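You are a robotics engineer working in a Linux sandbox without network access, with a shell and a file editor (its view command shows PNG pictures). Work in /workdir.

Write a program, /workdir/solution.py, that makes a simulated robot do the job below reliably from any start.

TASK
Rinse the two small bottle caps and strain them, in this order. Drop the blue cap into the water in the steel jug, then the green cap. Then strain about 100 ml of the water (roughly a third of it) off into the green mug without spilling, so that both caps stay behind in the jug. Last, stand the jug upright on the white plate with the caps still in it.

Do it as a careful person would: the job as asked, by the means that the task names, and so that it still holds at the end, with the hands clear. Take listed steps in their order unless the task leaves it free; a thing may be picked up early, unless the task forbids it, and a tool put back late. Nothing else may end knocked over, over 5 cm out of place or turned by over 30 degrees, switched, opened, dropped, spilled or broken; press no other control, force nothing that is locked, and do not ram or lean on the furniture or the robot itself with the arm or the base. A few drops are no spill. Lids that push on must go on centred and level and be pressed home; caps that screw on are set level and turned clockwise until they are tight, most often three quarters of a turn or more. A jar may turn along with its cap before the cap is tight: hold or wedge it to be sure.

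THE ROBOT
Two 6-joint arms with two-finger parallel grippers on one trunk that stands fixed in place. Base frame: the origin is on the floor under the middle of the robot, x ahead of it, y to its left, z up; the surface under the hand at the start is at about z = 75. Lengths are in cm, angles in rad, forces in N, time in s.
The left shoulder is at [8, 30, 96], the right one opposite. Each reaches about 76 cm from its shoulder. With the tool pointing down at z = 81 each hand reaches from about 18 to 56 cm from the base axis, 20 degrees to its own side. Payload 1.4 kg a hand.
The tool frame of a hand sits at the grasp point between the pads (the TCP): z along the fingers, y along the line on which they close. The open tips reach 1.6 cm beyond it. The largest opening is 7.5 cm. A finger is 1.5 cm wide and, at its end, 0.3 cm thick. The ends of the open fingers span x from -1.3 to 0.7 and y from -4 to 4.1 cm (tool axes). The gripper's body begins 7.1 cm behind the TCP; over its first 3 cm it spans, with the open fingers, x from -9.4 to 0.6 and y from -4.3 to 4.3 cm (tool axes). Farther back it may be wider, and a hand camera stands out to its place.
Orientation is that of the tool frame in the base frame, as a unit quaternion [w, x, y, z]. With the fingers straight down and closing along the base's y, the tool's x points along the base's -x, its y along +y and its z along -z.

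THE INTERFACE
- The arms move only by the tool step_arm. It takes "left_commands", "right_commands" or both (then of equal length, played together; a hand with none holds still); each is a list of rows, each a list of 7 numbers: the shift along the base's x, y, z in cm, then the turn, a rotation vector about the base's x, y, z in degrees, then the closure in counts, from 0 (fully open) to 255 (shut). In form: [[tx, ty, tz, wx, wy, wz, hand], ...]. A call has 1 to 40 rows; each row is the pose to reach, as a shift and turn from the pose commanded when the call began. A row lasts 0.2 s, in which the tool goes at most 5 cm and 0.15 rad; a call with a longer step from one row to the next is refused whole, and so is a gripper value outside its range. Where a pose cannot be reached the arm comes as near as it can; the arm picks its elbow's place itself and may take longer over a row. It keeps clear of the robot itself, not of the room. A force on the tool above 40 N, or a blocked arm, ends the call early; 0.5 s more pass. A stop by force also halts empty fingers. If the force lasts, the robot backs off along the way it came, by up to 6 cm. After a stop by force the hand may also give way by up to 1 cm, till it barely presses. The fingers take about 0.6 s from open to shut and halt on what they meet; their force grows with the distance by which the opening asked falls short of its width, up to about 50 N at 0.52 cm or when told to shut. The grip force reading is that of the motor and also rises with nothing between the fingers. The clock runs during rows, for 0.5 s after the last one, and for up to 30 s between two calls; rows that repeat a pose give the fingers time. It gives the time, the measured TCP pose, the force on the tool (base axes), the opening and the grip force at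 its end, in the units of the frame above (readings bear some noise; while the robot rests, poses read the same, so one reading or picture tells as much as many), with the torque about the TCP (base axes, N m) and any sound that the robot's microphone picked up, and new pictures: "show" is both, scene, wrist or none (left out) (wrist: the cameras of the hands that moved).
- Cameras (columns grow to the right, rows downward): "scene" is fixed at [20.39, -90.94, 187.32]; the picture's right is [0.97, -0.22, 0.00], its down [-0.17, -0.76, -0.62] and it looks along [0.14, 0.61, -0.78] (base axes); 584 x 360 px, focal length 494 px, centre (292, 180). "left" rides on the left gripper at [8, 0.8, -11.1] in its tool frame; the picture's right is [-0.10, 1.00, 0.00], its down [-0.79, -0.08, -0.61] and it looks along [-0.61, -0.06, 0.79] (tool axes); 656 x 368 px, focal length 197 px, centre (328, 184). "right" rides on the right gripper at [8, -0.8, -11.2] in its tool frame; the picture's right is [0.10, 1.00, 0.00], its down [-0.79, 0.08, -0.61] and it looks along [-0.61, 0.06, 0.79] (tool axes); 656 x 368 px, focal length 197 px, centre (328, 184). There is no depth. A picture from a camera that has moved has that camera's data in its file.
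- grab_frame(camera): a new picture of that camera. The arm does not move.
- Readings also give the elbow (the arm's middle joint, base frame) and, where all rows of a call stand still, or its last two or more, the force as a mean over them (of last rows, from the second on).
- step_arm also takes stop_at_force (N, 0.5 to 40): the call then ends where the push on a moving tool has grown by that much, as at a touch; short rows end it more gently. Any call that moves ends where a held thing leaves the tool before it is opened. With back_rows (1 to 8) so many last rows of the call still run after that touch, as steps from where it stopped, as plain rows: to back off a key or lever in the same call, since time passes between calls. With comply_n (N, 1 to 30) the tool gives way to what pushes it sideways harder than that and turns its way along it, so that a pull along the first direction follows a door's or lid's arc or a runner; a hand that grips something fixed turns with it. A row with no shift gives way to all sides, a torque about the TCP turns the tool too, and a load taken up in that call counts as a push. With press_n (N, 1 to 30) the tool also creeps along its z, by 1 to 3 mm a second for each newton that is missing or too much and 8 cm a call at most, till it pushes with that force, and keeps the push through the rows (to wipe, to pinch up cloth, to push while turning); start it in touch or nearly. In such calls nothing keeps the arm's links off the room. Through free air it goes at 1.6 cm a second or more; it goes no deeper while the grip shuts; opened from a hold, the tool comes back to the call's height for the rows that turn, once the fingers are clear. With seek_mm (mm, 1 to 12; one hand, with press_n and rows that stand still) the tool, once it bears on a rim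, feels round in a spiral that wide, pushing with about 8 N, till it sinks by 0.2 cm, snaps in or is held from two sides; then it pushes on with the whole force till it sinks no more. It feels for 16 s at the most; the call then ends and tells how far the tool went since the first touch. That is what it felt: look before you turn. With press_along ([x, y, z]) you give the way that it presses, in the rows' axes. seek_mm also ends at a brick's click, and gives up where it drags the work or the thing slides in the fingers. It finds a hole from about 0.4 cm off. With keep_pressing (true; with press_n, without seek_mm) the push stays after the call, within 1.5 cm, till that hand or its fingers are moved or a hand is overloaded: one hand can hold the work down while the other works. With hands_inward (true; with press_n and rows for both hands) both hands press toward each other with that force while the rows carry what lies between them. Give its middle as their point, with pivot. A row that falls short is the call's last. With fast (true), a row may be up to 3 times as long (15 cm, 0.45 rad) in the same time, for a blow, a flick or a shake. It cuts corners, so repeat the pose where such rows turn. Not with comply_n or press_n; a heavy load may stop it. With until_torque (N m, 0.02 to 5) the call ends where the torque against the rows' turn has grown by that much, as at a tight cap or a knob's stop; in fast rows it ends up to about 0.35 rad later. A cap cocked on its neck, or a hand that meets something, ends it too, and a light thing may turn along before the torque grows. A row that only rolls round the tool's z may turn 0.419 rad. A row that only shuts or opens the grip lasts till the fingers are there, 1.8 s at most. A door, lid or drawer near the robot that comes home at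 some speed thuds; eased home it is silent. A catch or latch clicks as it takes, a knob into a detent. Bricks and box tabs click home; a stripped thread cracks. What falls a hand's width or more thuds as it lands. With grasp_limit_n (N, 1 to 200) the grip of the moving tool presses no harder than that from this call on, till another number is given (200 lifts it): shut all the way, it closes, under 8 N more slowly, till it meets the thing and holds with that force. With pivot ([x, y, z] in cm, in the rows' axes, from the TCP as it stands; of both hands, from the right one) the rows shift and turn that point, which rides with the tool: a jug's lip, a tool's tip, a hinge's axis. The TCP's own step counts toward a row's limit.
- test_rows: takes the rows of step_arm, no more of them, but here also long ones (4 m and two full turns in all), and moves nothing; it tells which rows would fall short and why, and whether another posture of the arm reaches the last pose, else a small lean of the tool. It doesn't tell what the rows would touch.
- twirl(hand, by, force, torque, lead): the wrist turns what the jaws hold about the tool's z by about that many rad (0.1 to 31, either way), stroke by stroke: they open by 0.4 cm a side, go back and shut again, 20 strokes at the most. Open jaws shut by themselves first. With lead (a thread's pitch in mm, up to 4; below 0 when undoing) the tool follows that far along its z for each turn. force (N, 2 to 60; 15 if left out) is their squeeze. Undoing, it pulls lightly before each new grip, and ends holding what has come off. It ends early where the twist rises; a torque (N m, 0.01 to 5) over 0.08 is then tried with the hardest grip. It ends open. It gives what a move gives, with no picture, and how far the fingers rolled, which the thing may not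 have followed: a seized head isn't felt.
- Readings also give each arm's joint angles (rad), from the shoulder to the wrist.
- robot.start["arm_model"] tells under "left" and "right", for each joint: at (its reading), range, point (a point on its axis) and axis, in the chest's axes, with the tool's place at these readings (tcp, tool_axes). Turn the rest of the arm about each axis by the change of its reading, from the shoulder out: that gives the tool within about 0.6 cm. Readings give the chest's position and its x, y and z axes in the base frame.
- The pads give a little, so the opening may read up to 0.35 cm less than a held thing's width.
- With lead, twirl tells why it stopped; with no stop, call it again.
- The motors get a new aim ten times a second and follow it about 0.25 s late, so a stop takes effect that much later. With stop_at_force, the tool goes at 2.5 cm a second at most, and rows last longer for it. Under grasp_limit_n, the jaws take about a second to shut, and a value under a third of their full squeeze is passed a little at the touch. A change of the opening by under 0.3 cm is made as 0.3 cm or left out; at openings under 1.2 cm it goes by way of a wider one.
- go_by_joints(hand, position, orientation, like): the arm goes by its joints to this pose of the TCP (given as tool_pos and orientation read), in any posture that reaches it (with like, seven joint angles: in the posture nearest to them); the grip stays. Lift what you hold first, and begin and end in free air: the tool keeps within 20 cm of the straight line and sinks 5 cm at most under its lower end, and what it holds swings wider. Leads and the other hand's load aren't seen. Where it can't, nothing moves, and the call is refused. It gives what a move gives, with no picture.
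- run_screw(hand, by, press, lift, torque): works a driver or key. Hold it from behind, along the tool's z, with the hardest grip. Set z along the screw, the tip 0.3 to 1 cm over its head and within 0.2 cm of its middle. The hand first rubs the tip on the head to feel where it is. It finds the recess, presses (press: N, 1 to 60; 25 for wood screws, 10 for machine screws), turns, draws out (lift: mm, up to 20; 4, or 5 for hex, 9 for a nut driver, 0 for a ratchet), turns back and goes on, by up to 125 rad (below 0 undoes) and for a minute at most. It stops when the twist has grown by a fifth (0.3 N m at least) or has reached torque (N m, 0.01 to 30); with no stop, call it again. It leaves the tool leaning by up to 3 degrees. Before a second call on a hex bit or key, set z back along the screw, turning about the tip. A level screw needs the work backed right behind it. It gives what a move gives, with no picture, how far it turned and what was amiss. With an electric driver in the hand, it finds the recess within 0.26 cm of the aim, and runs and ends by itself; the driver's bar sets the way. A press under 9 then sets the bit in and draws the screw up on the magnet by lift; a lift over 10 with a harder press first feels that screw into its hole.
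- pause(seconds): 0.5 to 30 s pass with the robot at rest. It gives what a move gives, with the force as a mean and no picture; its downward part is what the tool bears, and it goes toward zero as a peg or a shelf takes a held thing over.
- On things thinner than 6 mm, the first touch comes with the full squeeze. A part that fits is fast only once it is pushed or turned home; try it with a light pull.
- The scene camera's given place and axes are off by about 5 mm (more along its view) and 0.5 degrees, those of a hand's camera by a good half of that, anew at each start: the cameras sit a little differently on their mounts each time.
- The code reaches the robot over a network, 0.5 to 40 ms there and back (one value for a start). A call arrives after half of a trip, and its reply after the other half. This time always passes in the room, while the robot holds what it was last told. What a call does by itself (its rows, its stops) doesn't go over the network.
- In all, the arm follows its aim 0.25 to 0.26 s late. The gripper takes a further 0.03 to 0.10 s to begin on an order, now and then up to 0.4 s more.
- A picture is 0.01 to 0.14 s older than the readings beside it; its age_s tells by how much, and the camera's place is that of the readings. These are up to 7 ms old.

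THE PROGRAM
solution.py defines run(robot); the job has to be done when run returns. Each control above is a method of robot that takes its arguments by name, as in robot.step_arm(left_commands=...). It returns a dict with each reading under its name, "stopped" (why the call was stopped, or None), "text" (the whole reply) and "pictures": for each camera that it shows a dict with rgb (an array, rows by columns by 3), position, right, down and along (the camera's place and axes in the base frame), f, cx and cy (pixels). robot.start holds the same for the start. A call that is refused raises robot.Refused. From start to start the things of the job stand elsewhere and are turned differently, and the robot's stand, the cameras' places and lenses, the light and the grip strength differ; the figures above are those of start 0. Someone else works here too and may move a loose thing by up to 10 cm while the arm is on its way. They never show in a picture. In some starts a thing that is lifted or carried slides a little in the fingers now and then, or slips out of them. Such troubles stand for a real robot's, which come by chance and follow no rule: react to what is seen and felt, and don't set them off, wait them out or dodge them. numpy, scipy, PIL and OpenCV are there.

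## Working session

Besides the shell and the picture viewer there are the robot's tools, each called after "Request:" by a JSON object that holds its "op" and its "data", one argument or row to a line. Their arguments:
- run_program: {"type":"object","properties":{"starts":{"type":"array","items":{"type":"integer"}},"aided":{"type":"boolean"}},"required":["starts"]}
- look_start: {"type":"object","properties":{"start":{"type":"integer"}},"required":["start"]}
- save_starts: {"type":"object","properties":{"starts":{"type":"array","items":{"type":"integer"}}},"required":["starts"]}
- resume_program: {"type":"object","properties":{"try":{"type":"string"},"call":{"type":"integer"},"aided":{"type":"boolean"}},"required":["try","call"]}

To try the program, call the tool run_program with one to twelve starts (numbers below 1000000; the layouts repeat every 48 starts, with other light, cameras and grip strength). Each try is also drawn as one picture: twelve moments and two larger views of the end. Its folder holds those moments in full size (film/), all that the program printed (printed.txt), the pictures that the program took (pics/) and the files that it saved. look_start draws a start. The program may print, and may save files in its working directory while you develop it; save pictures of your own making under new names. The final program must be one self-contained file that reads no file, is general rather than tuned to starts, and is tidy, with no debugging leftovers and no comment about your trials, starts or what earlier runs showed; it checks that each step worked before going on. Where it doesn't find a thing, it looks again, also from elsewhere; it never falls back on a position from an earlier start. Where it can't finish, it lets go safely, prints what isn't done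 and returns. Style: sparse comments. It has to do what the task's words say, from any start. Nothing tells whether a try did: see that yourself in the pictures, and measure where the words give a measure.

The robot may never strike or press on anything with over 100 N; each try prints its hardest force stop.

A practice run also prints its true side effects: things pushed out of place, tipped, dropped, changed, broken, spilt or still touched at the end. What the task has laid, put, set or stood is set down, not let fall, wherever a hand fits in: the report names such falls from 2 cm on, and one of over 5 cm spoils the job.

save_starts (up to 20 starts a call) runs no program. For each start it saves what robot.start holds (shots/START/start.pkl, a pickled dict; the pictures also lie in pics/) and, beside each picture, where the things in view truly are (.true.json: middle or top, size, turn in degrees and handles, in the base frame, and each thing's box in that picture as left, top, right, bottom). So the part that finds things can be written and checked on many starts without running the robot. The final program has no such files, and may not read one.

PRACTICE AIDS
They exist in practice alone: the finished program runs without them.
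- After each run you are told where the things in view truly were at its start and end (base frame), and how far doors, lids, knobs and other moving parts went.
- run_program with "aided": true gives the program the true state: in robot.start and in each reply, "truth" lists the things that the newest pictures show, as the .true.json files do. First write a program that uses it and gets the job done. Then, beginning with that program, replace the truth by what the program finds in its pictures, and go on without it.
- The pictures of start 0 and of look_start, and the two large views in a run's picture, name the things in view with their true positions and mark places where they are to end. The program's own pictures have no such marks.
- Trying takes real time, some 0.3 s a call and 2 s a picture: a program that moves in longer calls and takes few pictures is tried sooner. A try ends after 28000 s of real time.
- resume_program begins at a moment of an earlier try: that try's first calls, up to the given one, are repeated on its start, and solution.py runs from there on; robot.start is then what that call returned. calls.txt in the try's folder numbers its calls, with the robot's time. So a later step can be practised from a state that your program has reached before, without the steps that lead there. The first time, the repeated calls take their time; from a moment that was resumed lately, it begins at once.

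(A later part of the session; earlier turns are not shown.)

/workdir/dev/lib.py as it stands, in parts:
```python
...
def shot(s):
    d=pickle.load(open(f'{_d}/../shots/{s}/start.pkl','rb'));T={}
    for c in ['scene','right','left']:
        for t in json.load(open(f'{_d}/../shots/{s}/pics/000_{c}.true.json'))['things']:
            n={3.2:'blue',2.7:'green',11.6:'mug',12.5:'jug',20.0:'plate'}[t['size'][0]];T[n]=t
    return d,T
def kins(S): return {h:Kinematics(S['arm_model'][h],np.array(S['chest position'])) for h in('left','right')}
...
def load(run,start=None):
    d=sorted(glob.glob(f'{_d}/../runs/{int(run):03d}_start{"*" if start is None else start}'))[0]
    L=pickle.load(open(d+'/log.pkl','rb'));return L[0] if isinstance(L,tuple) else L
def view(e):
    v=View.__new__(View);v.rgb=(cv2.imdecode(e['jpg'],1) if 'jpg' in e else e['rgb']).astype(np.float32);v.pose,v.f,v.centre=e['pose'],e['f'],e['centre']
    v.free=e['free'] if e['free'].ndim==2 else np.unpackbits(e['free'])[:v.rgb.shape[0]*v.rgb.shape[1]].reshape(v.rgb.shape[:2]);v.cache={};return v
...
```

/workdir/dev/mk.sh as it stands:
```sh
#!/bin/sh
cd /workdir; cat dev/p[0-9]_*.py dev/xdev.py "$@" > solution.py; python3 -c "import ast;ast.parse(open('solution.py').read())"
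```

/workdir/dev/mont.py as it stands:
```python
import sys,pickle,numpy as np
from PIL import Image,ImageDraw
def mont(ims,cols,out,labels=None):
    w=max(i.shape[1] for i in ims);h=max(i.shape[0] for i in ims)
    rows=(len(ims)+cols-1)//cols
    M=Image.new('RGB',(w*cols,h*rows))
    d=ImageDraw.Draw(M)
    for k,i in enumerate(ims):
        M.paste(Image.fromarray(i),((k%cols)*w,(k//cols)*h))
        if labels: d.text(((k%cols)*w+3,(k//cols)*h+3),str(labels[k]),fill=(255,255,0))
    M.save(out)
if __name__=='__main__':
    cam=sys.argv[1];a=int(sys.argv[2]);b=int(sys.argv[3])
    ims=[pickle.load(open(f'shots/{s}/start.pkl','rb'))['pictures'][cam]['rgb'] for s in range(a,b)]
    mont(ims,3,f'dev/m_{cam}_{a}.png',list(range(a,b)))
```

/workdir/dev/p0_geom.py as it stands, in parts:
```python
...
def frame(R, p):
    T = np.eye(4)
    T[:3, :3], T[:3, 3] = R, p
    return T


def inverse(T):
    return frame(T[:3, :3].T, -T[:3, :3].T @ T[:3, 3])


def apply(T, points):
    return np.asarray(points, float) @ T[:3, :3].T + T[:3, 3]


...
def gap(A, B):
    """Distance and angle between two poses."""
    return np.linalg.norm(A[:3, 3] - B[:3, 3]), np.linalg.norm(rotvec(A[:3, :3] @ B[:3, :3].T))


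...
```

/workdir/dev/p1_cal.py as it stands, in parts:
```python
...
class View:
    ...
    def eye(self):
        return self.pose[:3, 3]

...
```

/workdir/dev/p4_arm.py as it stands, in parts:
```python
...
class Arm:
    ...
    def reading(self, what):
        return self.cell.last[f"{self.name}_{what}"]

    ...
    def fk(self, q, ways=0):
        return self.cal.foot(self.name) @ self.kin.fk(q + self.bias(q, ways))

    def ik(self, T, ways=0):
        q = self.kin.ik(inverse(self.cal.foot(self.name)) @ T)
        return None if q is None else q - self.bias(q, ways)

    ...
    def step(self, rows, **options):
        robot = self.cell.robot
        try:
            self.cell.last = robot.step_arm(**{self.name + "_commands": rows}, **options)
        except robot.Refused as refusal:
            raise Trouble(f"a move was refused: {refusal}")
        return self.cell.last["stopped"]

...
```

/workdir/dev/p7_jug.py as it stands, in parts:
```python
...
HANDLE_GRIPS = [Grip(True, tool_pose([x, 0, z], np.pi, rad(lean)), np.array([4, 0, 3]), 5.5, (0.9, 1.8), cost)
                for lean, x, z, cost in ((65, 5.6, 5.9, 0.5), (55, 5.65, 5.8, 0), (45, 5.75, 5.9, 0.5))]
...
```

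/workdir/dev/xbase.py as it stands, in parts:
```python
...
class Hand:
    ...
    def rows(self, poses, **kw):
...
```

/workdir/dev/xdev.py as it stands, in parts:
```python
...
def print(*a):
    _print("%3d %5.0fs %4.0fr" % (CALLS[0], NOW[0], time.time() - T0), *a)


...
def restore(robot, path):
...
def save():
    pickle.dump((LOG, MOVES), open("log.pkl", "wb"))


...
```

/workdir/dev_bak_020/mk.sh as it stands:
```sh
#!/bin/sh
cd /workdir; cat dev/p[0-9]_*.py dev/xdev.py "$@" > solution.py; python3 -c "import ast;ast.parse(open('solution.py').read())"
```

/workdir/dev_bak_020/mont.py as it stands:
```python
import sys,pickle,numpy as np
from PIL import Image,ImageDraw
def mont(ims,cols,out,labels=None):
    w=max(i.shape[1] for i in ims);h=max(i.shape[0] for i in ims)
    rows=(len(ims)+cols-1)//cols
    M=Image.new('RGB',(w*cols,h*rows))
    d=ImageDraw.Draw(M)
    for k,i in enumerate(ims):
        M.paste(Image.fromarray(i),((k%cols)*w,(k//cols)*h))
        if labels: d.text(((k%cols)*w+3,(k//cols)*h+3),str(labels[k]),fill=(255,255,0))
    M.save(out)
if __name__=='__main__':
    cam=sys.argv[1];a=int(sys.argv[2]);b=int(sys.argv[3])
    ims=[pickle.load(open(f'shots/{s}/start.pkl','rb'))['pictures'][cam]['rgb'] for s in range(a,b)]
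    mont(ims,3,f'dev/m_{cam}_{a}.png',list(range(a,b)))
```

View /workdir/dev/v.png

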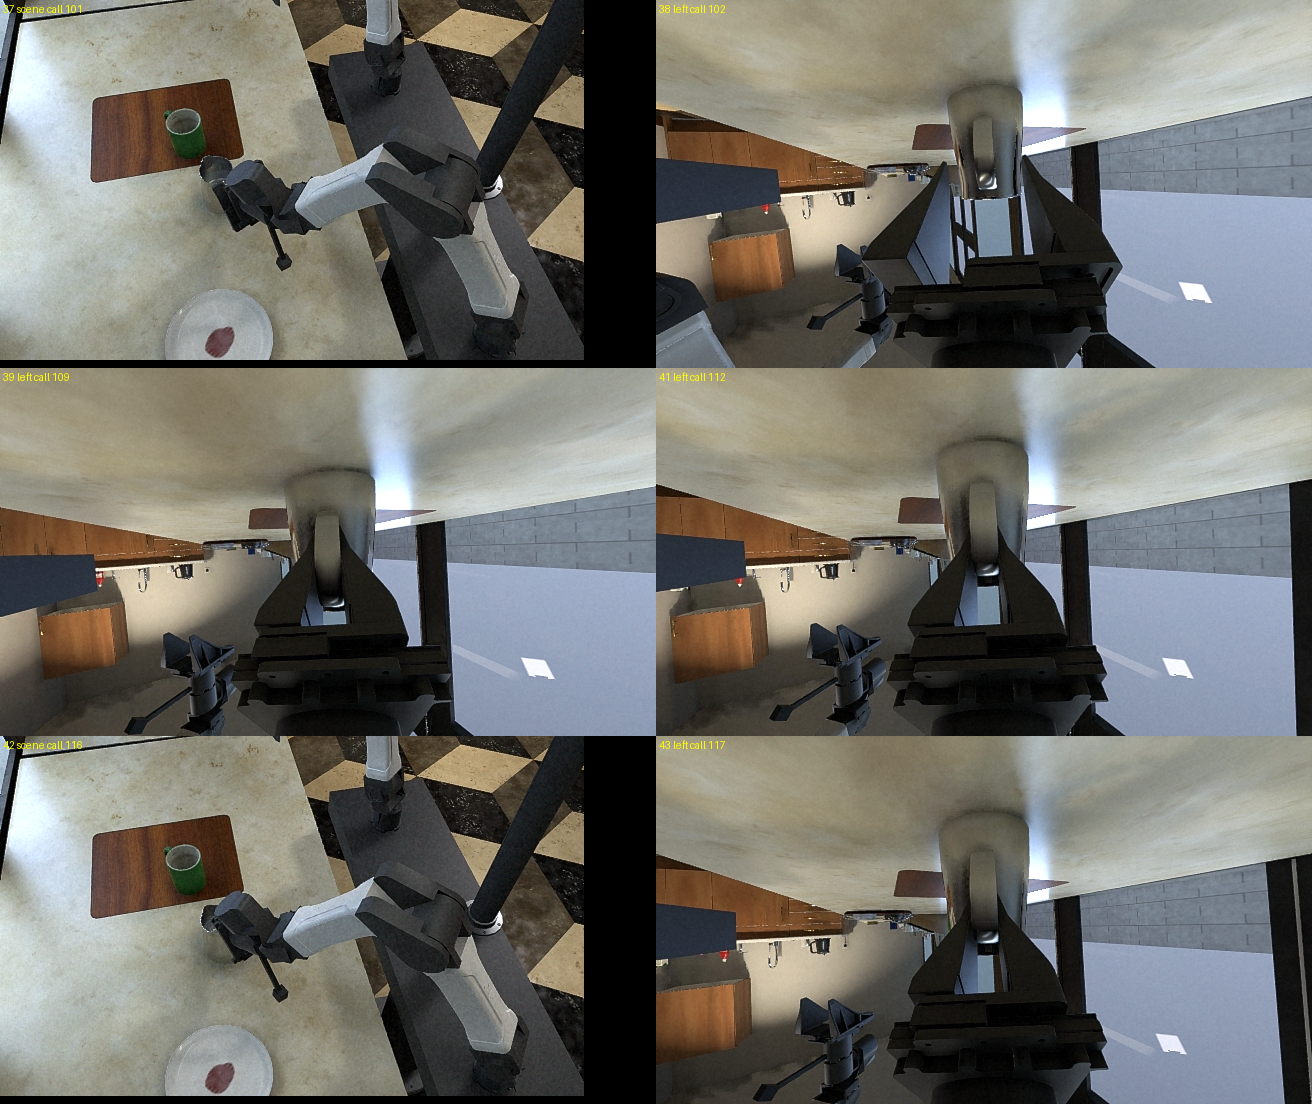

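```bash
cd /workdir; cat > dev/t70.py <<'E'
import sys;sys.path.insert(0,'dev')
from lib import *
K=kins(shot(0)[0])
for d in sorted(glob.glob('runs/02[01]_start*')):
    L,M=pickle.load(open(d+'/log.pkl','rb'));last={}
    stops=[int(l.split()[0]) for l in open(d+'/printed.txt') if 'stopped in row' in l and '[' in l]
    for m in M:
        a=m['arm'];k=K[a]
        if m['cmd'] is None: last.pop(a,None);continue
        p=last.get(a);last[a]=m
        if p is None: continue
        C,C0,Q,Q0=[k.fk(x) for x in (m['cmd'],p['cmd'],m['q'],p['q'])]
        if m['load']>0 and p['load']==0 or m['call'] in stops[:3]:
            print(d[5:],m['call'],a,'load %.2f'%m['load'],'cmd moved %.1f cm %.1f deg'%(gap(C,C0)[0],np.degrees(gap(C,C0)[1])),'tool dz %.2f'%(Q[2,3]-Q0[2,3]),'lag %.1f cm %.1f deg'%(gap(C,Q)[0],np.degrees(gap(C,Q)[1])),'vs start %.1f'%gap(C,Q0)[0],m['force'],'STOP'*(m['call'] in stops))
E
python3 dev/t70.py
```

```text
020_start11 107 left load 0.48 cmd moved 4.6 cm 6.4 deg tool dz 1.03 lag 2.9 cm 5.0 deg vs start 4.1 [2.7, -2.5, -6.8] 
020_start11 137 right load 0.48 cmd moved 5.4 cm 7.8 deg tool dz 0.63 lag 4.0 cm 6.6 deg vs start 4.6 [3.3, 0.7, -7.0] 
020_start2 108 left load 0.48 cmd moved 4.7 cm 6.8 deg tool dz 0.79 lag 3.2 cm 5.6 deg vs start 4.2 [1.7, -1.0, -5.9] 
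020_start2 136 right load 0.48 cmd moved 6.7 cm 9.3 deg tool dz 0.30 lag 6.0 cm 8.9 deg vs start 6.3 [-1.1, -0.2, -6.7] 
020_start2 204 right load 0.45 cmd moved 4.6 cm 6.8 deg tool dz 0.44 lag 3.7 cm 6.1 deg vs start 4.0 [0.2, 0.4, -6.6] 
020_start2 274 right load 0.39 cmd moved 4.0 cm 6.0 deg tool dz 1.74 lag 2.7 cm 4.2 deg vs start 4.4 [2.7, 4.2, 1.0] 
020_start2 338 right load 0.39 cmd moved 4.4 cm 5.6 deg tool dz 0.44 lag 3.6 cm 5.5 deg vs start 3.9 [1.1, 1.9, -5.9] 
020_start2 403 left load 0.35 cmd moved 4.5 cm 6.9 deg tool dz 0.51 lag 4.5 cm 7.1 deg vs start 4.8 [-0.9, 0.4, -6.1] 
020_start2 441 left load 0.35 cmd moved 3.9 cm 5.4 deg tool dz 0.38 lag 3.4 cm 6.0 deg vs start 3.5 [-1.5, -0.3, -5.3] 
020_start20 113 right load 0.48 cmd moved 6.4 cm 8.8 deg tool dz 0.47 lag 5.2 cm 7.8 deg vs start 5.6 [2.8, -0.2, -6.4] 
020_start20 176 right load 0.45 cmd moved 5.5 cm 7.8 deg tool dz 0.63 lag 4.4 cm 6.8 deg vs start 5.0 [3.6, 4.5, -8.5] 
020_start20 238 right load 0.40 cmd moved 5.5 cm 7.0 deg tool dz 0.84 lag 4.2 cm 6.6 deg vs start 5.0 [0.6, -0.2, -7.0] 
020_start20 301 right load 0.39 cmd moved 5.4 cm 7.5 deg tool dz 0.84 lag 4.0 cm 6.4 deg vs start 4.8 [1.3, 0.9, -5.2] 
020_start20 364 left load 0.35 cmd moved 6.6 cm 8.6 deg tool dz 0.26 lag 5.4 cm 7.6 deg vs start 5.7 [4.4, -3.1, -6.6] 
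020_start9 118 left load 0.48 cmd moved 3.3 cm 5.0 deg tool dz 0.87 lag 2.6 cm 4.3 deg vs start 3.4 [0.4, 0.2, -7.1] 
020_start9 148 right load 0.48 cmd moved 6.5 cm 10.0 deg tool dz 0.71 lag 5.9 cm 10.0 deg vs start 6.6 [-0.2, -0.3, -8.3] 
021_start13 111 left load 0.48 cmd moved 5.6 cm 8.4 deg tool dz 0.38 lag 4.8 cm 7.9 deg vs start 5.2 [0.4, -0.1, -7.6] 
021_start13 142 right load 0.48 cmd moved 5.4 cm 8.5 deg tool dz 0.80 lag 5.1 cm 8.5 deg vs start 5.9 [2.3, 5.4, -8.1] 
021_start13 233 left load 0.37 cmd moved 5.1 cm 8.0 deg tool dz 0.53 lag 4.5 cm 7.5 deg vs start 5.0 [0.8, 0.1, -7.1] 
021_start20 108 right load 0.48 cmd moved 6.1 cm 8.8 deg tool dz 0.33 lag 4.9 cm 7.7 deg vs start 5.2 [5.9, 0.1, -7.0] 
021_start20 170 right load 0.45 cmd moved 6.0 cm 8.2 deg tool dz 0.87 lag 4.3 cm 6.7 deg vs start 5.2 [1.4, 2.5, -6.9] 
021_start20 233 right load 0.37 cmd moved 5.4 cm 8.0 deg tool dz 0.55 lag 4.5 cm 7.6 deg vs start 5.0 [0.0, -0.4, -6.0] 
021_start20 265 left load 0.37 cmd moved 6.1 cm 8.2 deg tool dz 0.23 lag 5.1 cm 7.0 deg vs start 5.3 [3.6, -5.0, -6.5] 
021_start3 115 right load 0.48 cmd moved 4.9 cm 6.5 deg tool dz 0.84 lag 4.4 cm 7.2 deg vs start 5.1 [-2.7, -0.7, -6.8] 
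021_start3 145 right load 0.48 cmd moved 6.2 cm 8.8 deg tool dz 0.57 lag 5.5 cm 9.4 deg vs start 5.9 [3.1, 1.4, -8.2] 
021_start3 209 right load 0.44 cmd moved 5.0 cm 6.1 deg tool dz 0.72 lag 3.4 cm 5.2 deg vs start 4.0 [-0.9, -0.3, -7.8] 
021_start3 273 left load 0.39 cmd moved 5.9 cm 7.8 deg tool dz 0.29 lag 5.2 cm 7.3 deg vs start 5.4 [0.0, 0.4, -6.6] 
021_start30 108 left load 0.48 cmd moved 6.3 cm 8.7 deg tool dz 0.39 lag 5.4 cm 7.6 deg vs start 5.7 [2.1, -1.0, -7.4] 
021_start30 140 right load 0.48 cmd moved 5.9 cm 8.3 deg tool dz 0.34 lag 4.9 cm 7.6 deg vs start 5.3 [0.3, 2.4, -7.5] 
021_start30 211 right load 0.46 cmd moved 4.9 cm 7.1 deg tool dz 0.33 lag 4.1 cm 6.9 deg vs start 4.3 [1.1, 0.2, -7.2] 
021_start30 278 left load 0.37 cmd moved 6.0 cm 8.6 deg tool dz 0.26 lag 5.8 cm 8.1 deg vs start 6.0 [3.7, -2.9, -5.7] 
021_start31 108 left load 0.48 cmd moved 8.2 cm 11.7 deg tool dz 0.16 lag 7.3 cm 11.5 deg vs start 7.4 [-0.5, -0.1, -0.5] STOP
021_start31 115 left load 0.48 cmd moved 1.9 cm 3.4 deg tool dz -0.51 lag 15.7 cm 25.5 deg vs start 15.0 [-1.3, 0.6, -0.5] STOP
021_start31 121 left load 0.48 cmd moved 1.7 cm 3.1 deg tool dz -0.60 lag 21.6 cm 33.9 deg vs start 20.9 [0.3, -0.3, 0.0] STOP
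021_start7 106 right load 0.48 cmd moved 4.1 cm 4.7 deg tool dz 0.57 lag 2.8 cm 3.8 deg vs start 3.2 [2.2, 1.2, -6.8] 
021_start7 137 right load 0.48 cmd moved 4.3 cm 6.1 deg tool dz 1.84 lag 2.1 cm 3.2 deg vs start 4.0 [0.3, -0.7, -1.8] 
021_start7 178 right load 0.00 cmd moved 0.0 cm 0.0 deg tool dz -3.53 lag 4.9 cm 12.1 deg vs start 8.9 [0.5, 0.0, 5.9] STOP
021_start7 198 right load 0.39 cmd moved 3.9 cm 6.5 deg tool dz 0.66 lag 1.2 cm 3.8 deg vs start 1.5 [0.4, 0.0, -6.8] 
021_start8 103 left load 0.48 cmd moved 3.6 cm 5.6 deg tool dz 0.53 lag 2.2 cm 4.6 deg vs start 3.4 [1.6, 0.7, -6.6] 
021_start8 132 left load 0.48 cmd moved 4.4 cm 6.0 deg tool dz 0.58 lag 3.2 cm 5.3 deg vs start 3.7 [0.3, 0.7, -7.7] 
```

```bash
cd /workdir; cat > dev/t71.py <<'E'
import sys;sys.path.insert(0,'dev')
from lib import *
K=kins(shot(0)[0])
for d in sorted(glob.glob('runs/0[12][014]_start*')):
    if not os.path.exists(d+'/log.pkl'): continue
    X=pickle.load(open(d+'/log.pkl','rb'))
    if not isinstance(X,tuple): continue
    L,M=X;last={};rows=[]
    stops=[int(l.split()[0]) for l in open(d+'/printed.txt') if 'stopped in row' in l and '[' in l]
    off={}
    for m in M:
        a=m['arm'];k=K[a]
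        if m['cmd'] is None: last.pop(a,None);continue
        if stops and m['call']>stops[0]: break
        p=last.get(a);last[a]=m
        if p is None: continue
        C,C0,Q,Q0=[k.fk(x) for x in (m['cmd'],p['cmd'],m['q'],p['q'])]
        rows.append((gap(C,Q)[0],np.degrees(gap(C,Q)[1]),gap(C,C0)[0],gap(Q,Q0)[0],m['call'],m['load']))
    R=np.array(rows)
    print(d[5:],'stops',stops[:2])
    for j in np.argsort(-R[:,0])[:3]: print('   lag %.1f cm %.1f deg; cmd moved %.1f tool moved %.1f call %d load %.2f'%tuple(R[j]))
    j=np.argmax(R[:,1]);print('   ang %.1f cm %.1f deg; cmd moved %.1f tool moved %.1f call %d load %.2f'%tuple(R[j]))
E
python3 dev/t71.py; grep -n "" runs/021_start7/printed.txt | sed -n '/tip az -20/,/MUG 85/p' | cut -c1-200
```

```text
011_start6 stops []
   lag 5.4 cm 9.5 deg; cmd moved 1.0 tool moved 0.5 call 119 load 0.44
   lag 5.3 cm 9.5 deg; cmd moved 0.8 tool moved 0.3 call 124 load 0.44
   lag 5.2 cm 9.3 deg; cmd moved 0.4 tool moved 0.5 call 125 load 0.44
   ang 5.4 cm 9.5 deg; cmd moved 1.0 tool moved 0.5 call 119 load 0.44
014_start11 stops []
   lag 1.1 cm 1.2 deg; cmd moved 3.0 tool moved 1.2 call 72 load 0.00
   lag 0.9 cm 0.7 deg; cmd moved 54.6 tool moved 54.1 call 44 load 0.00
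   lag 0.9 cm 0.8 deg; cmd moved 3.1 tool moved 1.6 call 86 load 0.00
   ang 0.7 cm 1.6 deg; cmd moved 46.4 tool moved 46.0 call 41 load 0.00
014_start2 stops []
   lag 5.9 cm 9.3 deg; cmd moved 3.7 tool moved 3.0 call 107 load 0.48
   lag 5.8 cm 8.5 deg; cmd moved 0.6 tool moved 0.5 call 108 load 0.48
   lag 5.4 cm 8.1 deg; cmd moved 6.4 tool moved 0.2 call 106 load 0.48
   ang 5.9 cm 9.3 deg; cmd moved 3.7 tool moved 3.0 call 107 load 0.48
014_start20 stops []
   lag 1.5 cm 1.2 deg; cmd moved 2.3 tool moved 0.4 call 86 load 0.00
   lag 1.2 cm 0.9 deg; cmd moved 0.0 tool moved 0.3 call 87 load 0.00
   lag 1.2 cm 0.7 deg; cmd moved 2.6 tool moved 1.0 call 66 load 0.00
   ang 1.5 cm 1.2 deg; cmd moved 2.3 tool moved 0.4 call 86 load 0.00
014_start9 stops []
   lag 5.5 cm 8.5 deg; cmd moved 0.7 tool moved 0.1 call 201 load 0.46
   lag 5.2 cm 9.9 deg; cmd moved 3.7 tool moved 3.5 call 144 load 0.46
   lag 5.1 cm 9.6 deg; cmd moved 6.1 tool moved 0.4 call 143 load 0.46
   ang 5.2 cm 9.9 deg; cmd moved 3.7 tool moved 3.5 call 144 load 0.46
020_start11 stops []
   lag 5.3 cm 8.0 deg; cmd moved 7.7 tool moved 6.0 call 148 load 0.48
   lag 5.0 cm 8.2 deg; cmd moved 0.6 tool moved 1.4 call 158 load 0.48
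   lag 4.9 cm 7.7 deg; cmd moved 2.1 tool moved 2.4 call 150 load 0.48
   ang 5.0 cm 8.2 deg; cmd moved 0.6 tool moved 1.4 call 158 load 0.48
020_start2 stops []
   lag 6.5 cm 9.6 deg; cmd moved 3.7 tool moved 3.2 call 137 load 0.48
   lag 6.3 cm 10.1 deg; cmd moved 6.9 tool moved 7.5 call 142 load 0.48
   lag 6.0 cm 8.9 deg; cmd moved 6.7 tool moved 0.3 call 136 load 0.48
   ang 6.3 cm 10.1 deg; cmd moved 6.9 tool moved 7.5 call 142 load 0.48
020_start20 stops []
   lag 7.0 cm 9.7 deg; cmd moved 1.7 tool moved 1.6 call 374 load 0.35
   lag 7.0 cm 9.6 deg; cmd moved 1.3 tool moved 1.4 call 373 load 0.35
   lag 6.6 cm 9.5 deg; cmd moved 0.9 tool moved 0.4 call 366 load 0.35
   ang 6.3 cm 9.8 deg; cmd moved 2.5 tool moved 3.1 call 117 load 0.48
020_start9 stops []
   lag 5.9 cm 10.0 deg; cmd moved 6.5 tool moved 0.8 call 148 load 0.48
   lag 5.8 cm 10.0 deg; cmd moved 3.4 tool moved 3.4 call 149 load 0.48
   lag 4.6 cm 7.8 deg; cmd moved 0.8 tool moved 1.0 call 227 load 0.48
   ang 5.9 cm 10.0 deg; cmd moved 6.5 tool moved 0.8 call 148 load 0.48
021_start0 stops []
   lag 0.8 cm 1.5 deg; cmd moved 5.0 tool moved 3.9 call 62 load 0.00
   lag 0.7 cm 1.3 deg; cmd moved 29.7 tool moved 28.8 call 41 load 0.00
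   lag 0.7 cm 1.1 deg; cmd moved 0.0 tool moved 0.1 call 65 load 0.00
   ang 0.8 cm 1.5 deg; cmd moved 5.0 tool moved 3.9 call 62 load 0.00
021_start13 stops []
   lag 5.3 cm 8.9 deg; cmd moved 3.4 tool moved 3.8 call 115 load 0.48
   lag 5.1 cm 8.5 deg; cmd moved 5.4 tool moved 0.8 call 142 load 0.48
   lag 4.9 cm 8.3 deg; cmd moved 3.6 tool moved 3.5 call 112 load 0.48
   ang 5.3 cm 8.9 deg; cmd moved 3.4 tool moved 3.8 call 115 load 0.48
021_start20 stops []
   lag 6.4 cm 10.7 deg; cmd moved 3.6 tool moved 4.2 call 112 load 0.48
   lag 5.9 cm 8.2 deg; cmd moved 4.0 tool moved 3.3 call 266 load 0.37
   lag 5.7 cm 8.6 deg; cmd moved 1.0 tool moved 1.0 call 267 load 0.37
   ang 6.4 cm 10.7 deg; cmd moved 3.6 tool moved 4.2 call 112 load 0.48
021_start3 stops []
   lag 6.1 cm 10.4 deg; cmd moved 3.8 tool moved 3.2 call 146 load 0.48
   lag 5.7 cm 8.5 deg; cmd moved 3.7 tool moved 3.3 call 274 load 0.39
   lag 5.6 cm 9.1 deg; cmd moved 0.7 tool moved 0.6 call 275 load 0.39
   ang 6.1 cm 10.4 deg; cmd moved 3.8 tool moved 3.2 call 146 load 0.48
021_start30 stops []
   lag 6.5 cm 9.2 deg; cmd moved 4.5 tool moved 3.8 call 279 load 0.37
   lag 6.1 cm 9.5 deg; cmd moved 1.2 tool moved 1.1 call 110 load 0.48
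   lag 6.1 cm 9.0 deg; cmd moved 3.4 tool moved 2.8 call 109 load 0.48
   ang 6.0 cm 11.2 deg; cmd moved 20.7 tool moved 20.3 call 145 load 0.48
021_start31 stops [108, 115]
   lag 7.3 cm 11.5 deg; cmd moved 8.2 tool moved 0.2 call 108 load 0.48
   lag 1.1 cm 1.6 deg; cmd moved 0.7 tool moved 0.1 call 105 load 0.00
   lag 1.0 cm 1.4 deg; cmd moved 63.3 tool moved 63.2 call 99 load 0.00
   ang 7.3 cm 11.5 deg; cmd moved 8.2 tool moved 0.2 call 108 load 0.48
021_start7 stops [178]
   lag 8.9 cm 21.5 deg; cmd moved 4.9 tool moved 0.7 call 177 load 0.00
   lag 4.9 cm 12.1 deg; cmd moved 0.0 tool moved 4.1 call 178 load 0.00
   lag 4.3 cm 9.8 deg; cmd moved 2.1 tool moved 0.5 call 176 load 0.48
   ang 8.9 cm 21.5 deg; cmd moved 4.9 tool moved 0.7 call 177 load 0.00
021_start8 stops []
   lag 4.8 cm 9.2 deg; cmd moved 1.4 tool moved 2.2 call 136 load 0.48
   lag 4.2 cm 7.7 deg; cmd moved 0.9 tool moved 1.0 call 202 load 0.48
   lag 4.1 cm 7.5 deg; cmd moved 10.8 tool moved 10.5 call 200 load 0.48
   ang 4.8 cm 9.2 deg; cmd moved 1.4 tool moved 2.2 call 136 load 0.48
80:148   297s  901r tip az -20 skew 0 rise 0.0 water 338 keep 243
81:150   301s  941r    hang 59 seen None droop 0.0 tilt 31.8 true 36 [ 1.08 -0.43  1.52]
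82:152   303s  964r    hang 60 seen None droop 0.0 tilt 37.7 true 42 [ 1.21 -0.45  1.24]
83:153   303s  967r    moved? [60, 61] mug False near 0.58 hidden 0.00 [0. 0.] [  0.2    0.26 102.  ]
84:155   308s 1036r    hang 62 seen None droop 0.0 tilt 52.7 true 57 [ 1.53 -0.53  0.91]
85:159   314s 1123r    hang 63 seen None droop 0.0 tilt 56.4 true 60 [ 1.57 -0.49  0.79]
86:162   320s 1187r    hang 64 seen None droop 0.0 tilt 20.1 true 24 [ 0.7  -0.32  1.57]
87:165   324s 1217r    hang 65 seen None droop 0.0 tilt 0.3 true 4 [ 0.37 -0.07  1.99]
88:165   324s 1217r >> Jug  measure
89:165   324s 1217r >> Jug  put_down
90:166   324s 1221r    hang 66 seen None droop 0.0 tilt 0.3 true 4 [ 0.37 -0.07  1.99]
91:166   324s 1221r >> Jug  carry
92:167   324s 1224r    hang 67 seen None droop 0.0 tilt 0.3 true 4 [ 0.37 -0.07  1.99]
93:169   326s 1235r    hang 68 seen None droop 0.0 tilt 0.2 true 4 [ 0.28 -0.02  1.91]
94:170   326s 1236r    hang 69 seen None droop 0.0 tilt 0.2 true 4 [ 0.28 -0.02  1.91]
95:170   326s 1236r >> Jug  set_down
96:171   328s 1247r    off right [0.68 0.3  0.79] 2.6 deg load 0.48
97:172   328s 1249r    hang 70 seen None droop 0.0 tilt 2.5 true 2 [0.24 0.01 1.91]
98:173   329s 1255r    off right [0.69 0.32 1.07] 2.9 deg load 0.48
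99:174   330s 1261r    off right [0.64 0.34 0.74] 2.4 deg load 0.48
100:175   331s 1266r    off right [0.61 0.34 0.69] 2.2 deg load 0.48
101:176   333s 1277r    off right [1.09 0.32 1.38] 4.1 deg load 0.48
102:177   336s 1290r    off right [1.45 0.37 0.93] 4.8 deg load 0.00
103:178   336s 1299r    [ None stopped in row 1 (right hand): the force on the tool passed its limit at 40 N (the readings are from after the stop); the commanded pose is now the measured one ]
104:180   340s 1317r    after set_down true [43.5, -23.3, 80.5] yaw 162.0 tilt 0 (call 180) | believed [ 42.26 -23.37  80.5 ] yaw 160 tilt 0.0 None
105:180   340s 1317r >> Cell  study mug
106:182   348s 1348r    find [71] mug 0.67 [ 53.27 -32.88] [  0.15   0.15 149.67]
107:184   351s 1360r    near [72] mug 0.54 hidden 0.00 [-0.08 -0.05] [  0.07   0.1  149.67]
108:184   351s 1360r    steps [72] peak 0.158 at 85 ml, from 1.0
109:186   356s 1378r    near [73] mug 0.37 hidden 0.00 [0.   0.08] [  0.15   0.22 149.67]
110:186   356s 1378r    steps [73] peak 0.164 at 83 ml, from 1.0
111:186   356s 1378r MUG 85 kept 240 sum 326
```

```bash
cd /workdir; cat > dev/t72.py <<'E'
import sys;sys.path.insert(0,'dev')
from lib import *
K=kins(shot(0)[0])
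for d,lo,hi in (('runs/021_start31',107,165),('runs/021_start7',168,180)):
    L,M=pickle.load(open(d+'/log.pkl','rb'));last={};fix=np.eye(4);dp=np.zeros(3);dR=np.eye(3)
    stops=[int(l.split()[0]) for l in open(d+'/printed.txt') if 'stopped in row' in l and '[' in l]
    act={}
    for m in M:
        a=m['arm'];k=K[a]
        if m['cmd'] is None: print(m['call'],'no cmd');continue
        p=last.get(a);last[a]=m
        C=k.fk(m['cmd']);Q=k.fk(m['q'])
        if p is None: act[a]=C;continue
        C0=k.fk(p['cmd']);Q0=k.fk(p['q']);A0=act[a]
        A=frame(C[:3,:3]@C0[:3,:3].T@A0[:3,:3],A0[:3,3]+C[:3,3]-C0[:3,3]);act[a]=A
        ref=Q0 if m['call'] in stops else Q
        if lo<=m['call']<=hi:
            qa=k.ik(A)
            print(m['call'],a,'cmd moved %.1f tool moved %.1f dz %.1f'%(gap(C,C0)[0],gap(Q,Q0)[0],Q[2,3]-Q0[2,3]),'lag %.1f cm %.1f deg'%(gap(A,ref)[0],np.degrees(gap(A,ref)[1])),A[:3,3]-ref[:3,3],None if qa is None else np.degrees(qa-k.ik(ref)),m['force'],'STOP'*(m['call'] in stops))
        if m['call'] in stops: act[a]=Q0
E
python3 dev/t72.py
```

```text
107 left cmd moved 0.0 tool moved 0.1 dz 0.0 lag 0.8 cm 1.2 deg [-0.06  0.16 -0.82] [ 0.05  0.93 -0.46  0.72  0.35 -0.37] [-1.5, 0.6, 0.6] 
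108 left cmd moved 8.2 tool moved 0.2 dz 0.2 lag 7.4 cm 10.6 deg [ 2.06 -2.52  6.64] [ 0.54 -3.43 -2.68 -4.47  0.15 -0.11] [-0.5, -0.1, -0.5] STOP
111 left cmd moved 4.5 tool moved 3.3 dz 2.1 lag 1.8 cm 3.3 deg [ 0.86 -0.19  1.52] [-0.57 -0.96  0.3  -2.63 -0.49  0.13] [0.2, -1.6, -4.7] 
113 left cmd moved 2.5 tool moved 0.1 dz 0.0 lag 4.2 cm 6.9 deg [ 1.63 -0.94  3.7 ] [-0.48 -2.14 -0.53 -4.25 -0.45  0.26] [0.9, -0.8, -5.8] 
114 left cmd moved 2.2 tool moved 0.5 dz 0.4 lag 5.9 cm 9.8 deg [ 1.94 -1.73  5.28] [-0.22 -2.72 -1.08 -6.05 -1.04  0.15] [-0.4, 0.2, -7.7] 
115 left cmd moved 1.9 tool moved 0.8 dz -0.5 lag 7.6 cm 13.0 deg [ 2.02 -2.76  6.82] [ 0.17 -3.09 -1.82 -7.79 -2.33 -0.23] [-1.3, 0.6, -0.5] STOP
118 left cmd moved 2.6 tool moved 1.9 dz 0.4 lag 1.8 cm 3.9 deg [ 0.69 -0.83  1.46] [-0.26 -0.39 -0.5  -2.48 -0.71  1.42] [-2.5, 3.9, -2.4] 
120 left cmd moved 2.8 tool moved 0.5 dz 0.3 lag 4.1 cm 6.8 deg [ 1.1  -1.38  3.73] [-0.09 -2.28 -0.56 -3.85 -0.6   0.48] [-1.2, 1.5, -7.0] 
121 left cmd moved 1.7 tool moved 0.9 dz -0.6 lag 5.9 cm 9.7 deg [ 1.39 -2.08  5.3 ] [-0.01 -3.05 -0.85 -5.71 -1.38 -0.24] [0.3, -0.3, 0.0] STOP
124 left cmd moved 2.5 tool moved 0.4 dz 0.2 lag 3.0 cm 4.3 deg [ 1.72 -0.11  2.45] [-0.96 -1.23 -1.48 -1.    1.06  0.4 ] [-2.0, -0.5, -4.2] 
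126 left cmd moved 2.1 tool moved 0.6 dz 0.3 lag 4.7 cm 7.4 deg [ 2.25 -0.64  4.04] [-0.8  -2.02 -1.61 -3.26  1.65  0.6 ] [-0.2, -0.8, -6.7] 
127 left cmd moved 2.0 tool moved 0.8 dz -0.5 lag 6.5 cm 10.9 deg [ 2.51 -1.59  5.77] [-0.29 -2.72 -1.81 -5.96  1.91  1.  ] [0.1, -0.8, -0.4] STOP
130 left cmd moved 2.2 tool moved 0.5 dz 0.3 lag 2.5 cm 4.1 deg [ 0.55 -1.36  1.98] [-0.03 -0.71 -1.21 -1.79 -1.91 -0.21] [-1.2, 2.0, -3.5] 
132 left cmd moved 2.4 tool moved 0.4 dz 0.3 lag 4.5 cm 7.4 deg [ 0.95 -2.14  3.88] [ 0.14 -1.83 -1.5  -3.76 -2.01  0.37] [-1.3, 2.2, -6.6] 
133 left cmd moved 1.8 tool moved 0.4 dz 0.1 lag 6.1 cm 10.4 deg [ 1.57 -2.53  5.33] [ 0.14 -2.32 -1.59 -6.35 -1.27  0.43] [-1.1, 2.5, -5.5] 
134 left cmd moved 1.5 tool moved 0.8 dz -0.6 lag 7.6 cm 13.2 deg [ 2.25 -2.78  6.69] [ 0.15 -2.66 -1.83 -8.69 -0.07  0.48] [-0.7, 0.7, -1.0] STOP
137 left cmd moved 2.0 tool moved 0.4 dz 0.2 lag 2.4 cm 3.2 deg [ 1.11 -0.59  2.04] [-0.47 -0.9  -1.42 -0.88 -0.17 -0.3 ] [-3.4, 1.9, -2.8] 
139 left cmd moved 2.3 tool moved 0.5 dz 0.4 lag 4.2 cm 6.4 deg [ 1.51 -1.21  3.73] [-0.39 -1.95 -1.45 -2.96 -0.28  0.19] [-2.9, 2.2, -4.8] 
140 left cmd moved 1.8 tool moved 1.0 dz -0.7 lag 5.9 cm 9.6 deg [ 1.76 -2.08  5.25] [-0.04 -2.52 -1.64 -5.43 -0.46  0.23] [0.0, 0.1, -0.3] STOP
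143 no cmd
145 no cmd
146 no cmd
149 no cmd
151 no cmd
152 no cmd
153 no cmd
155 no cmd
158 no cmd
160 no cmd
161 no cmd
162 no cmd
165 no cmd
167 no cmd
168 no cmd
171 no cmd
173 no cmd
174 no cmd
175 no cmd
178 no cmd
180 no cmd
181 no cmd
182 no cmd
185 no cmd
187 no cmd
188 no cmd
191 no cmd
193 no cmd
194 no cmd
195 no cmd
198 no cmd
200 no cmd
201 no cmd
204 no cmd
206 no cmd
207 no cmd
208 no cmd
211 no cmd
213 no cmd
214 no cmd
217 no cmd
219 no cmd
220 no cmd
221 no cmd
168 right cmd moved 4.2 tool moved 4.0 dz 0.0 lag 2.5 cm 6.0 deg [1.6  0.59 1.87] [ 0.03 -0.11 -1.74 -3.24  1.95  0.7 ] [-2.6, -2.3, -2.2] 
171 right cmd moved 2.8 tool moved 1.8 dz -1.7 lag 1.0 cm 2.8 deg [0.65 0.18 0.71] [-0.15 -0.06 -0.48 -1.68  0.67  0.61] [-0.5, -0.7, 2.1] 
173 right cmd moved 1.6 tool moved 0.2 dz -0.1 lag 0.6 cm 1.1 deg [-0.05 -0.11 -0.59] [-0.46  0.88 -0.27  0.58 -0.76  0.58] [-1.8, 0.4, 3.1] 
174 right cmd moved 1.4 tool moved 0.3 dz -0.3 lag 1.6 cm 3.5 deg [-0.64 -0.49 -1.42] [-0.84  1.2   0.01  2.45 -1.71  0.61] [-4.4, -0.7, 6.9] 
175 right cmd moved 0.7 tool moved 0.0 dz -0.0 lag 2.3 cm 5.2 deg [-1.09 -0.78 -1.81] [-1.04  0.96  0.25  4.1  -2.18  0.52] [-2.1, 3.1, 3.5] 
176 right cmd moved 2.1 tool moved 0.5 dz -0.2 lag 4.3 cm 9.8 deg [-2.19 -1.16 -3.57] [-1.    2.82  0.23  7.09 -3.12  1.03] [-5.6, 1.8, 11.5] 
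177 right cmd moved 4.9 tool moved 0.7 dz -0.6 lag 8.9 cm 21.5 deg [-5.18 -2.03 -6.92] [-1.28  5.44  0.48 14.82 -7.83  0.54] [-10.4, -2.1, 26.6] 
178 right cmd moved 0.0 tool moved 4.1 dz -3.5 lag 8.9 cm 21.5 deg [-5.18 -2.03 -6.92] [-1.28  5.44  0.48 14.82 -7.83  0.54] [0.5, 0.0, 5.9] STOP
179 right cmd moved 9.7 tool moved 9.3 dz 8.5 lag 4.9 cm 11.3 deg [2.44 0.95 4.13] [ 0.34 -2.34 -1.28 -8.44  4.84 -2.17] [1.1, -0.6, -2.2] 
180 right cmd moved 0.0 tool moved 0.1 dz 0.0 lag 4.9 cm 11.5 deg [2.52 1.05 4.09] [ 0.4  -2.05 -1.28 -8.95  4.84 -2.17] [-0.5, -1.3, -1.7] 
```

```bash
cd /workdir; cat dev/t57.py; grep -n "" runs/021_start7/printed.txt | sed -n '/plan pour_options right handle lean 65/,/tip az -20/p' | cut -c1-200; python3 - <<'E'
import sys;sys.path.insert(0,'dev')
from lib import *
ims=[];lab=[]
for run,st,idx in ((21,7,[53,56,66,81]),(21,31,[39,41]),(21,20,[107,109])):
    L=load(run,st)
    for i in idx:
        e=L[i];v=view(e)
        im=np.clip(v.rgb*1.15,0,255).astype(np.uint8)[40:260,240:430];im=cv2.resize(im,None,fx=2,fy=2,interpolation=cv2.INTER_CUBIC)
        ims.append(im[::-1,::-1].copy());lab.append('%d:%d t%s'%(st,i,e['truth']['jug']['tilt']))
mont(ims,4,'dev/v.png',lab)
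E
```

```text
import sys;sys.path.insert(0,'dev')
from lib import *
run,st=map(int,sys.argv[1].split(':'));L=load(run,st);ims=[];lab=[]
for i in eval(sys.argv[2]):
    e=L[i];v=view(e)
    n=[n for n in e['notes'] if n[0]=='droop'][0]
    v.pose=n[1];a=n[3] if n[3] is not None else n[2]
    foot=np.array([heading(b)*JUG_FOOT for b in np.linspace(-1,1,15)])
    im=np.clip(v.rgb*1.4,0,255).astype(np.uint8)[:300,178:478];im=cv2.resize(im,None,fx=1.6,fy=1.6,interpolation=cv2.INTER_CUBIC)
    for P,c in((apply(drooped(a),foot),(255,0,0)),(apply(drooped(a),jug_rim(40)[0]),(255,255,0))):
        for u in (v.pixels(P)-[178,0]+.5)*1.6-.5: cv2.circle(im,tuple(int(x) for x in u),1,c,-1)
    ims.append(im);lab.append('%d %.1f t%s'%(i,np.degrees(a),e['truth']['jug']['tilt']))
mont(ims,int(sys.argv[3]),'dev/v.png',lab)
66:127   267s  779r plan pour_options right handle lean 65 at 0 None 1.3s
67:127   267s  779r >> Jug  take right
68:136   287s  831r    shut right 1.23 60.1
69:137   290s  844r    off right [0.49 0.12 0.83] 2.1 deg load 0.48
70:138   291s  851r    off right [-0.33 -0.09 -1.03] 2.0 deg load 0.48
71:140   292s  859r    hang 52 seen None droop 0.0 tilt 1.1 true 3 [0.17 0.   1.81]
72:140   292s  859r >> Jug  carry
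73:141   292s  861r    hang 53 seen None droop 0.0 tilt 1.1 true 3 [0.17 0.   1.81]
74:143   295s  882r    hang 54 seen None droop 0.0 tilt 0.9 true 4 [ 0.22 -0.1   1.9 ]
75:145   297s  896r    hang 55 seen None droop 0.0 tilt 0.3 true 5 [ 0.35 -0.12  1.87]
76:146   297s  897r    hang 56 seen None droop 0.0 tilt 0.3 true 5 [ 0.35 -0.12  1.87]
77:147   297s  899r    hang 57 seen None droop 0.0 tilt 0.3 true 5 [ 0.35 -0.12  1.87]
78:148   297s  901r    moved? [57, 58] mug False near 0.54 hidden 0.00 [0. 0.] [  0.2    0.26 102.  ]
79:148   297s  901r >> Jug  tip
80:148   297s  901r tip az -20 skew 0 rise 0.0 water 338 keep 243
```

View /workdir/dev/v.png

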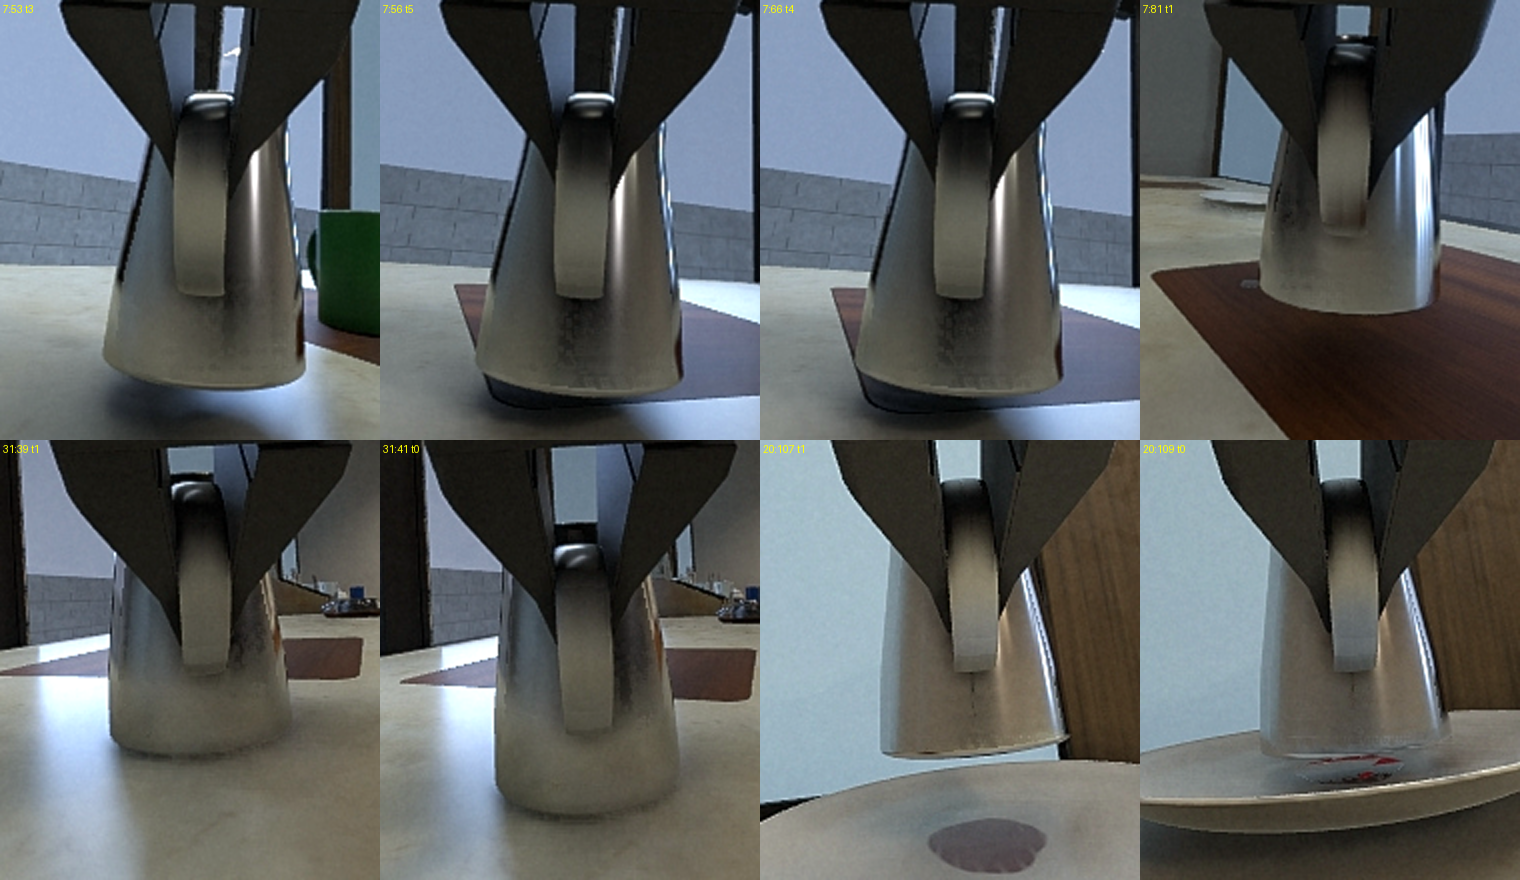

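```bash
cd /workdir; sed -n 105,112p runs/021_start30/calls.txt; cat > dev/x13.py <<'E'


def run(robot):
    cell = restore(robot, "/workdir/runs/021_start30/s2.pkl")
    arm = cell.arms["left"]
    m = [m for m in pickle.load(open("/workdir/runs/021_start30/log.pkl", "rb"))[1] if m["call"] == 109][0]
    arm.cmd, arm.closure, arm.load, arm.ways = arm.kin.fk(m["cmd"]), 255, 0.48, m["ways"]
    arm.load_at = apply(inverse(HANDLE_GRIPS[1].pose), [0, 0, 4])

    def go(tag, by, n, still=0):
        Q0 = arm.kin.fk(arm.q)
        rows = [[*(np.array(by, float) * min(i, n) / n).tolist(), 255] for i in range(1, n + still + 1)]
        stopped = arm.step(rows)
        Q = arm.kin.fk(arm.q)
        print(tag, "moved", Q[:3, 3] - Q0[:3, 3], "lag", arm.cmd[:3, 3] - Q[:3, 3], "%.1f cm %.1f deg" % (gap(arm.cmd, Q)[0], np.degrees(gap(arm.cmd, Q)[1])), arm.reading("force"), stopped)
        if stopped:
            arm.cmd = Q
        return stopped

    go("still 3", [0] * 6, 3)
    go("still 10", [0] * 6, 10)
    go("creep", [0, 0, 0.3, 0, 0, 0], 20)
    go("creep back", [0, 0, -0.6, 0, 0, 0], 20)
    go("creep up", [0, 0, 1.0, 0, 0, 0], 10)
    go("down", [0, 0, -5, 0, 0, 0], 8, 1)
    go("unload", [0, 0, -5, 0, 0, 0], 8, 1)
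    for i in range(12):
        if go("push", [0, 0, -0.8, 0, 0, 0], 2, 4):
            break
    for i in range(3):
        if go("push slow", [0, 0, -8, 0, 0, 0], 40):
            break
    for i in range(2):
        if go("push fast", [0, 0, -8, 0, 0, 0], 8, 8):
            break
    save()
E
dev/mk.sh dev/x13.py
```

```text
105 246.7 s grab_frame
106 249.0 s step_arm
107 250.5 s step_arm
108 252.8 s step_arm
109 254.5 s step_arm
110 255.6 s step_arm
111 256.5 s step_arm
112 256.5 s grab_frame
```

Request:
{"op": "resume_program", "data": {
  "try": "021_start30",
  "call": 109,
  "aided": true
}}

```text
start 30: the program ran to its end; ended at 304 s after 22 calls; force stops 1, the hardest at 40 N; side effects: milk jug is still touched; picture: runs/022_start30/film.png
truly, at the start (base frame, cm): lid middle [54.1, 10.0, 75.6], turned -90.0 degrees; steel milk jug middle [59.8, -2.1, 80.5], turned 109.0 degrees; lid middle [48.1, -11.0, 75.5], turned -90.0 degrees; mug middle [66.9, -26.5, 79.7], turned -70.0 degrees; side plate middle [77.9, 7.5, 76.0], turned 0.0 degrees
truly, at the end (base frame, cm): lid middle [69.4, -7.3, 77.0], turned -104.0 degrees; steel milk jug middle [68.6, -4.4, 80.9], turned 114.0 degrees; lid middle [70.2, -4.1, 77.2], turned 147.0 degrees; mug middle [66.9, -26.5, 79.7], turned -70.0 degrees; side plate middle [77.9, 7.5, 76.0], turned 0.0 degrees
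e
102   272s  452r down moved [ 0.32  0.01 -2.37] lag [ 1.63 -1.28  3.05] 3.7 cm 7.1 deg [7.4, -2.0, -4.9] None
103   274s  468r unload moved [ 1.09 -0.96 -1.36] lag [ 0.54 -0.32 -0.59] 0.9 cm 2.2 deg [-3.5, 1.6, 2.9] None
104   276s  476r push moved [ 0.23 -0.22 -0.11] lag [ 0.3  -0.11 -1.28] 1.3 cm 1.4 deg [-4.7, 2.6, 4.2] None
105   278s  483r push moved [ 0.11 -0.17 -0.14] lag [ 0.19  0.06 -1.93] 1.9 cm 1.7 deg [-5.7, 4.5, 5.6] None
106   279s  490r push moved [ 0.31 -0.23 -0.09] lag [-0.11  0.3  -2.64] 2.7 cm 2.3 deg [-7.2, 3.4, 5.5] None
107   281s  497r push moved [ 0.32 -0.26 -0.04] lag [-0.44  0.55 -3.4 ] 3.5 cm 3.4 deg [-7.0, 3.5, 6.9] None
108   283s  504r push moved [ 0.28 -0.23 -0.04] lag [-0.72  0.78 -4.16] 4.3 cm 4.6 deg [-6.8, 3.7, 9.1] None
109   285s  512r push moved [ 0.28 -0.12 -0.06] lag [-1.   0.9 -4.9] 5.1 cm 5.7 deg [-5.5, 4.4, 9.3] None
110   286s  527r push moved [ 0.31 -0.28 -0.1 ] lag [-1.31  1.18 -5.6 ] 5.9 cm 7.1 deg [-6.5, 4.1, 9.6] None
111   288s  542r push moved [ 0.24 -0.2  -0.1 ] lag [-1.55  1.38 -6.3 ] 6.6 cm 8.1 deg [-7.0, 4.7, 10.8] None
112   290s  560r push moved [ 0.33 -0.25 -0.06] lag [-1.88  1.63 -7.04] 7.5 cm 9.5 deg [-8.8, 3.7, 11.7] None
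113   291s  579r push moved [ 0.31 -0.1  -0.11] lag [-2.19  1.73 -7.74] 8.2 cm 10.6 deg [-6.8, 3.7, 11.9] None
114   293s  597r push moved [ 0.28 -0.11  0.03] lag [-2.47  1.83 -8.56] 9.1 cm 11.2 deg [-10.8, 5.0, 14.5] None
115   295s  618r push moved [ 0.3  -0.11 -0.19] lag [-2.77  1.94 -9.17] 9.8 cm 10.8 deg [-11.6, 6.6, 18.0] None
116   300s  681r    [ None stopped in row 23 (left hand): the arm was blocked (hand on something outside); the commanded pose is now the measured one ]
116   300s  681r push slow moved [2.12 0.   0.31] lag [ -4.89   1.94 -17.48] 18.3 cm 10.4 deg [4.8, -2.8, 0.1] stopped in row 23 (left hand): the arm was blocked (hand on something outside); the commanded pose is now the measured one
117   304s  722r push fast moved [ 2.07  0.18 -0.29] lag [-2.07 -0.18 -7.71] 8.0 cm 5.8 deg [-18.6, 7.2, 27.5] None
118   304s  731r    [ None stopped in row 2 (left hand): the force on the tool passed its limit at 40 N (the readings are from after the stop); the commanded pose is now the measured one ]
118   304s  731r push fast moved [0.36 0.43 0.29] lag [ -2.42  -0.6  -16.  ] 16.2 cm 8.3 deg [8.0, -2.6, -0.3] stopped in row 2 (left hand): the force on the tool passed its limit at 40 N (the readings are from after the stop); the commanded pose is now the measured one
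```

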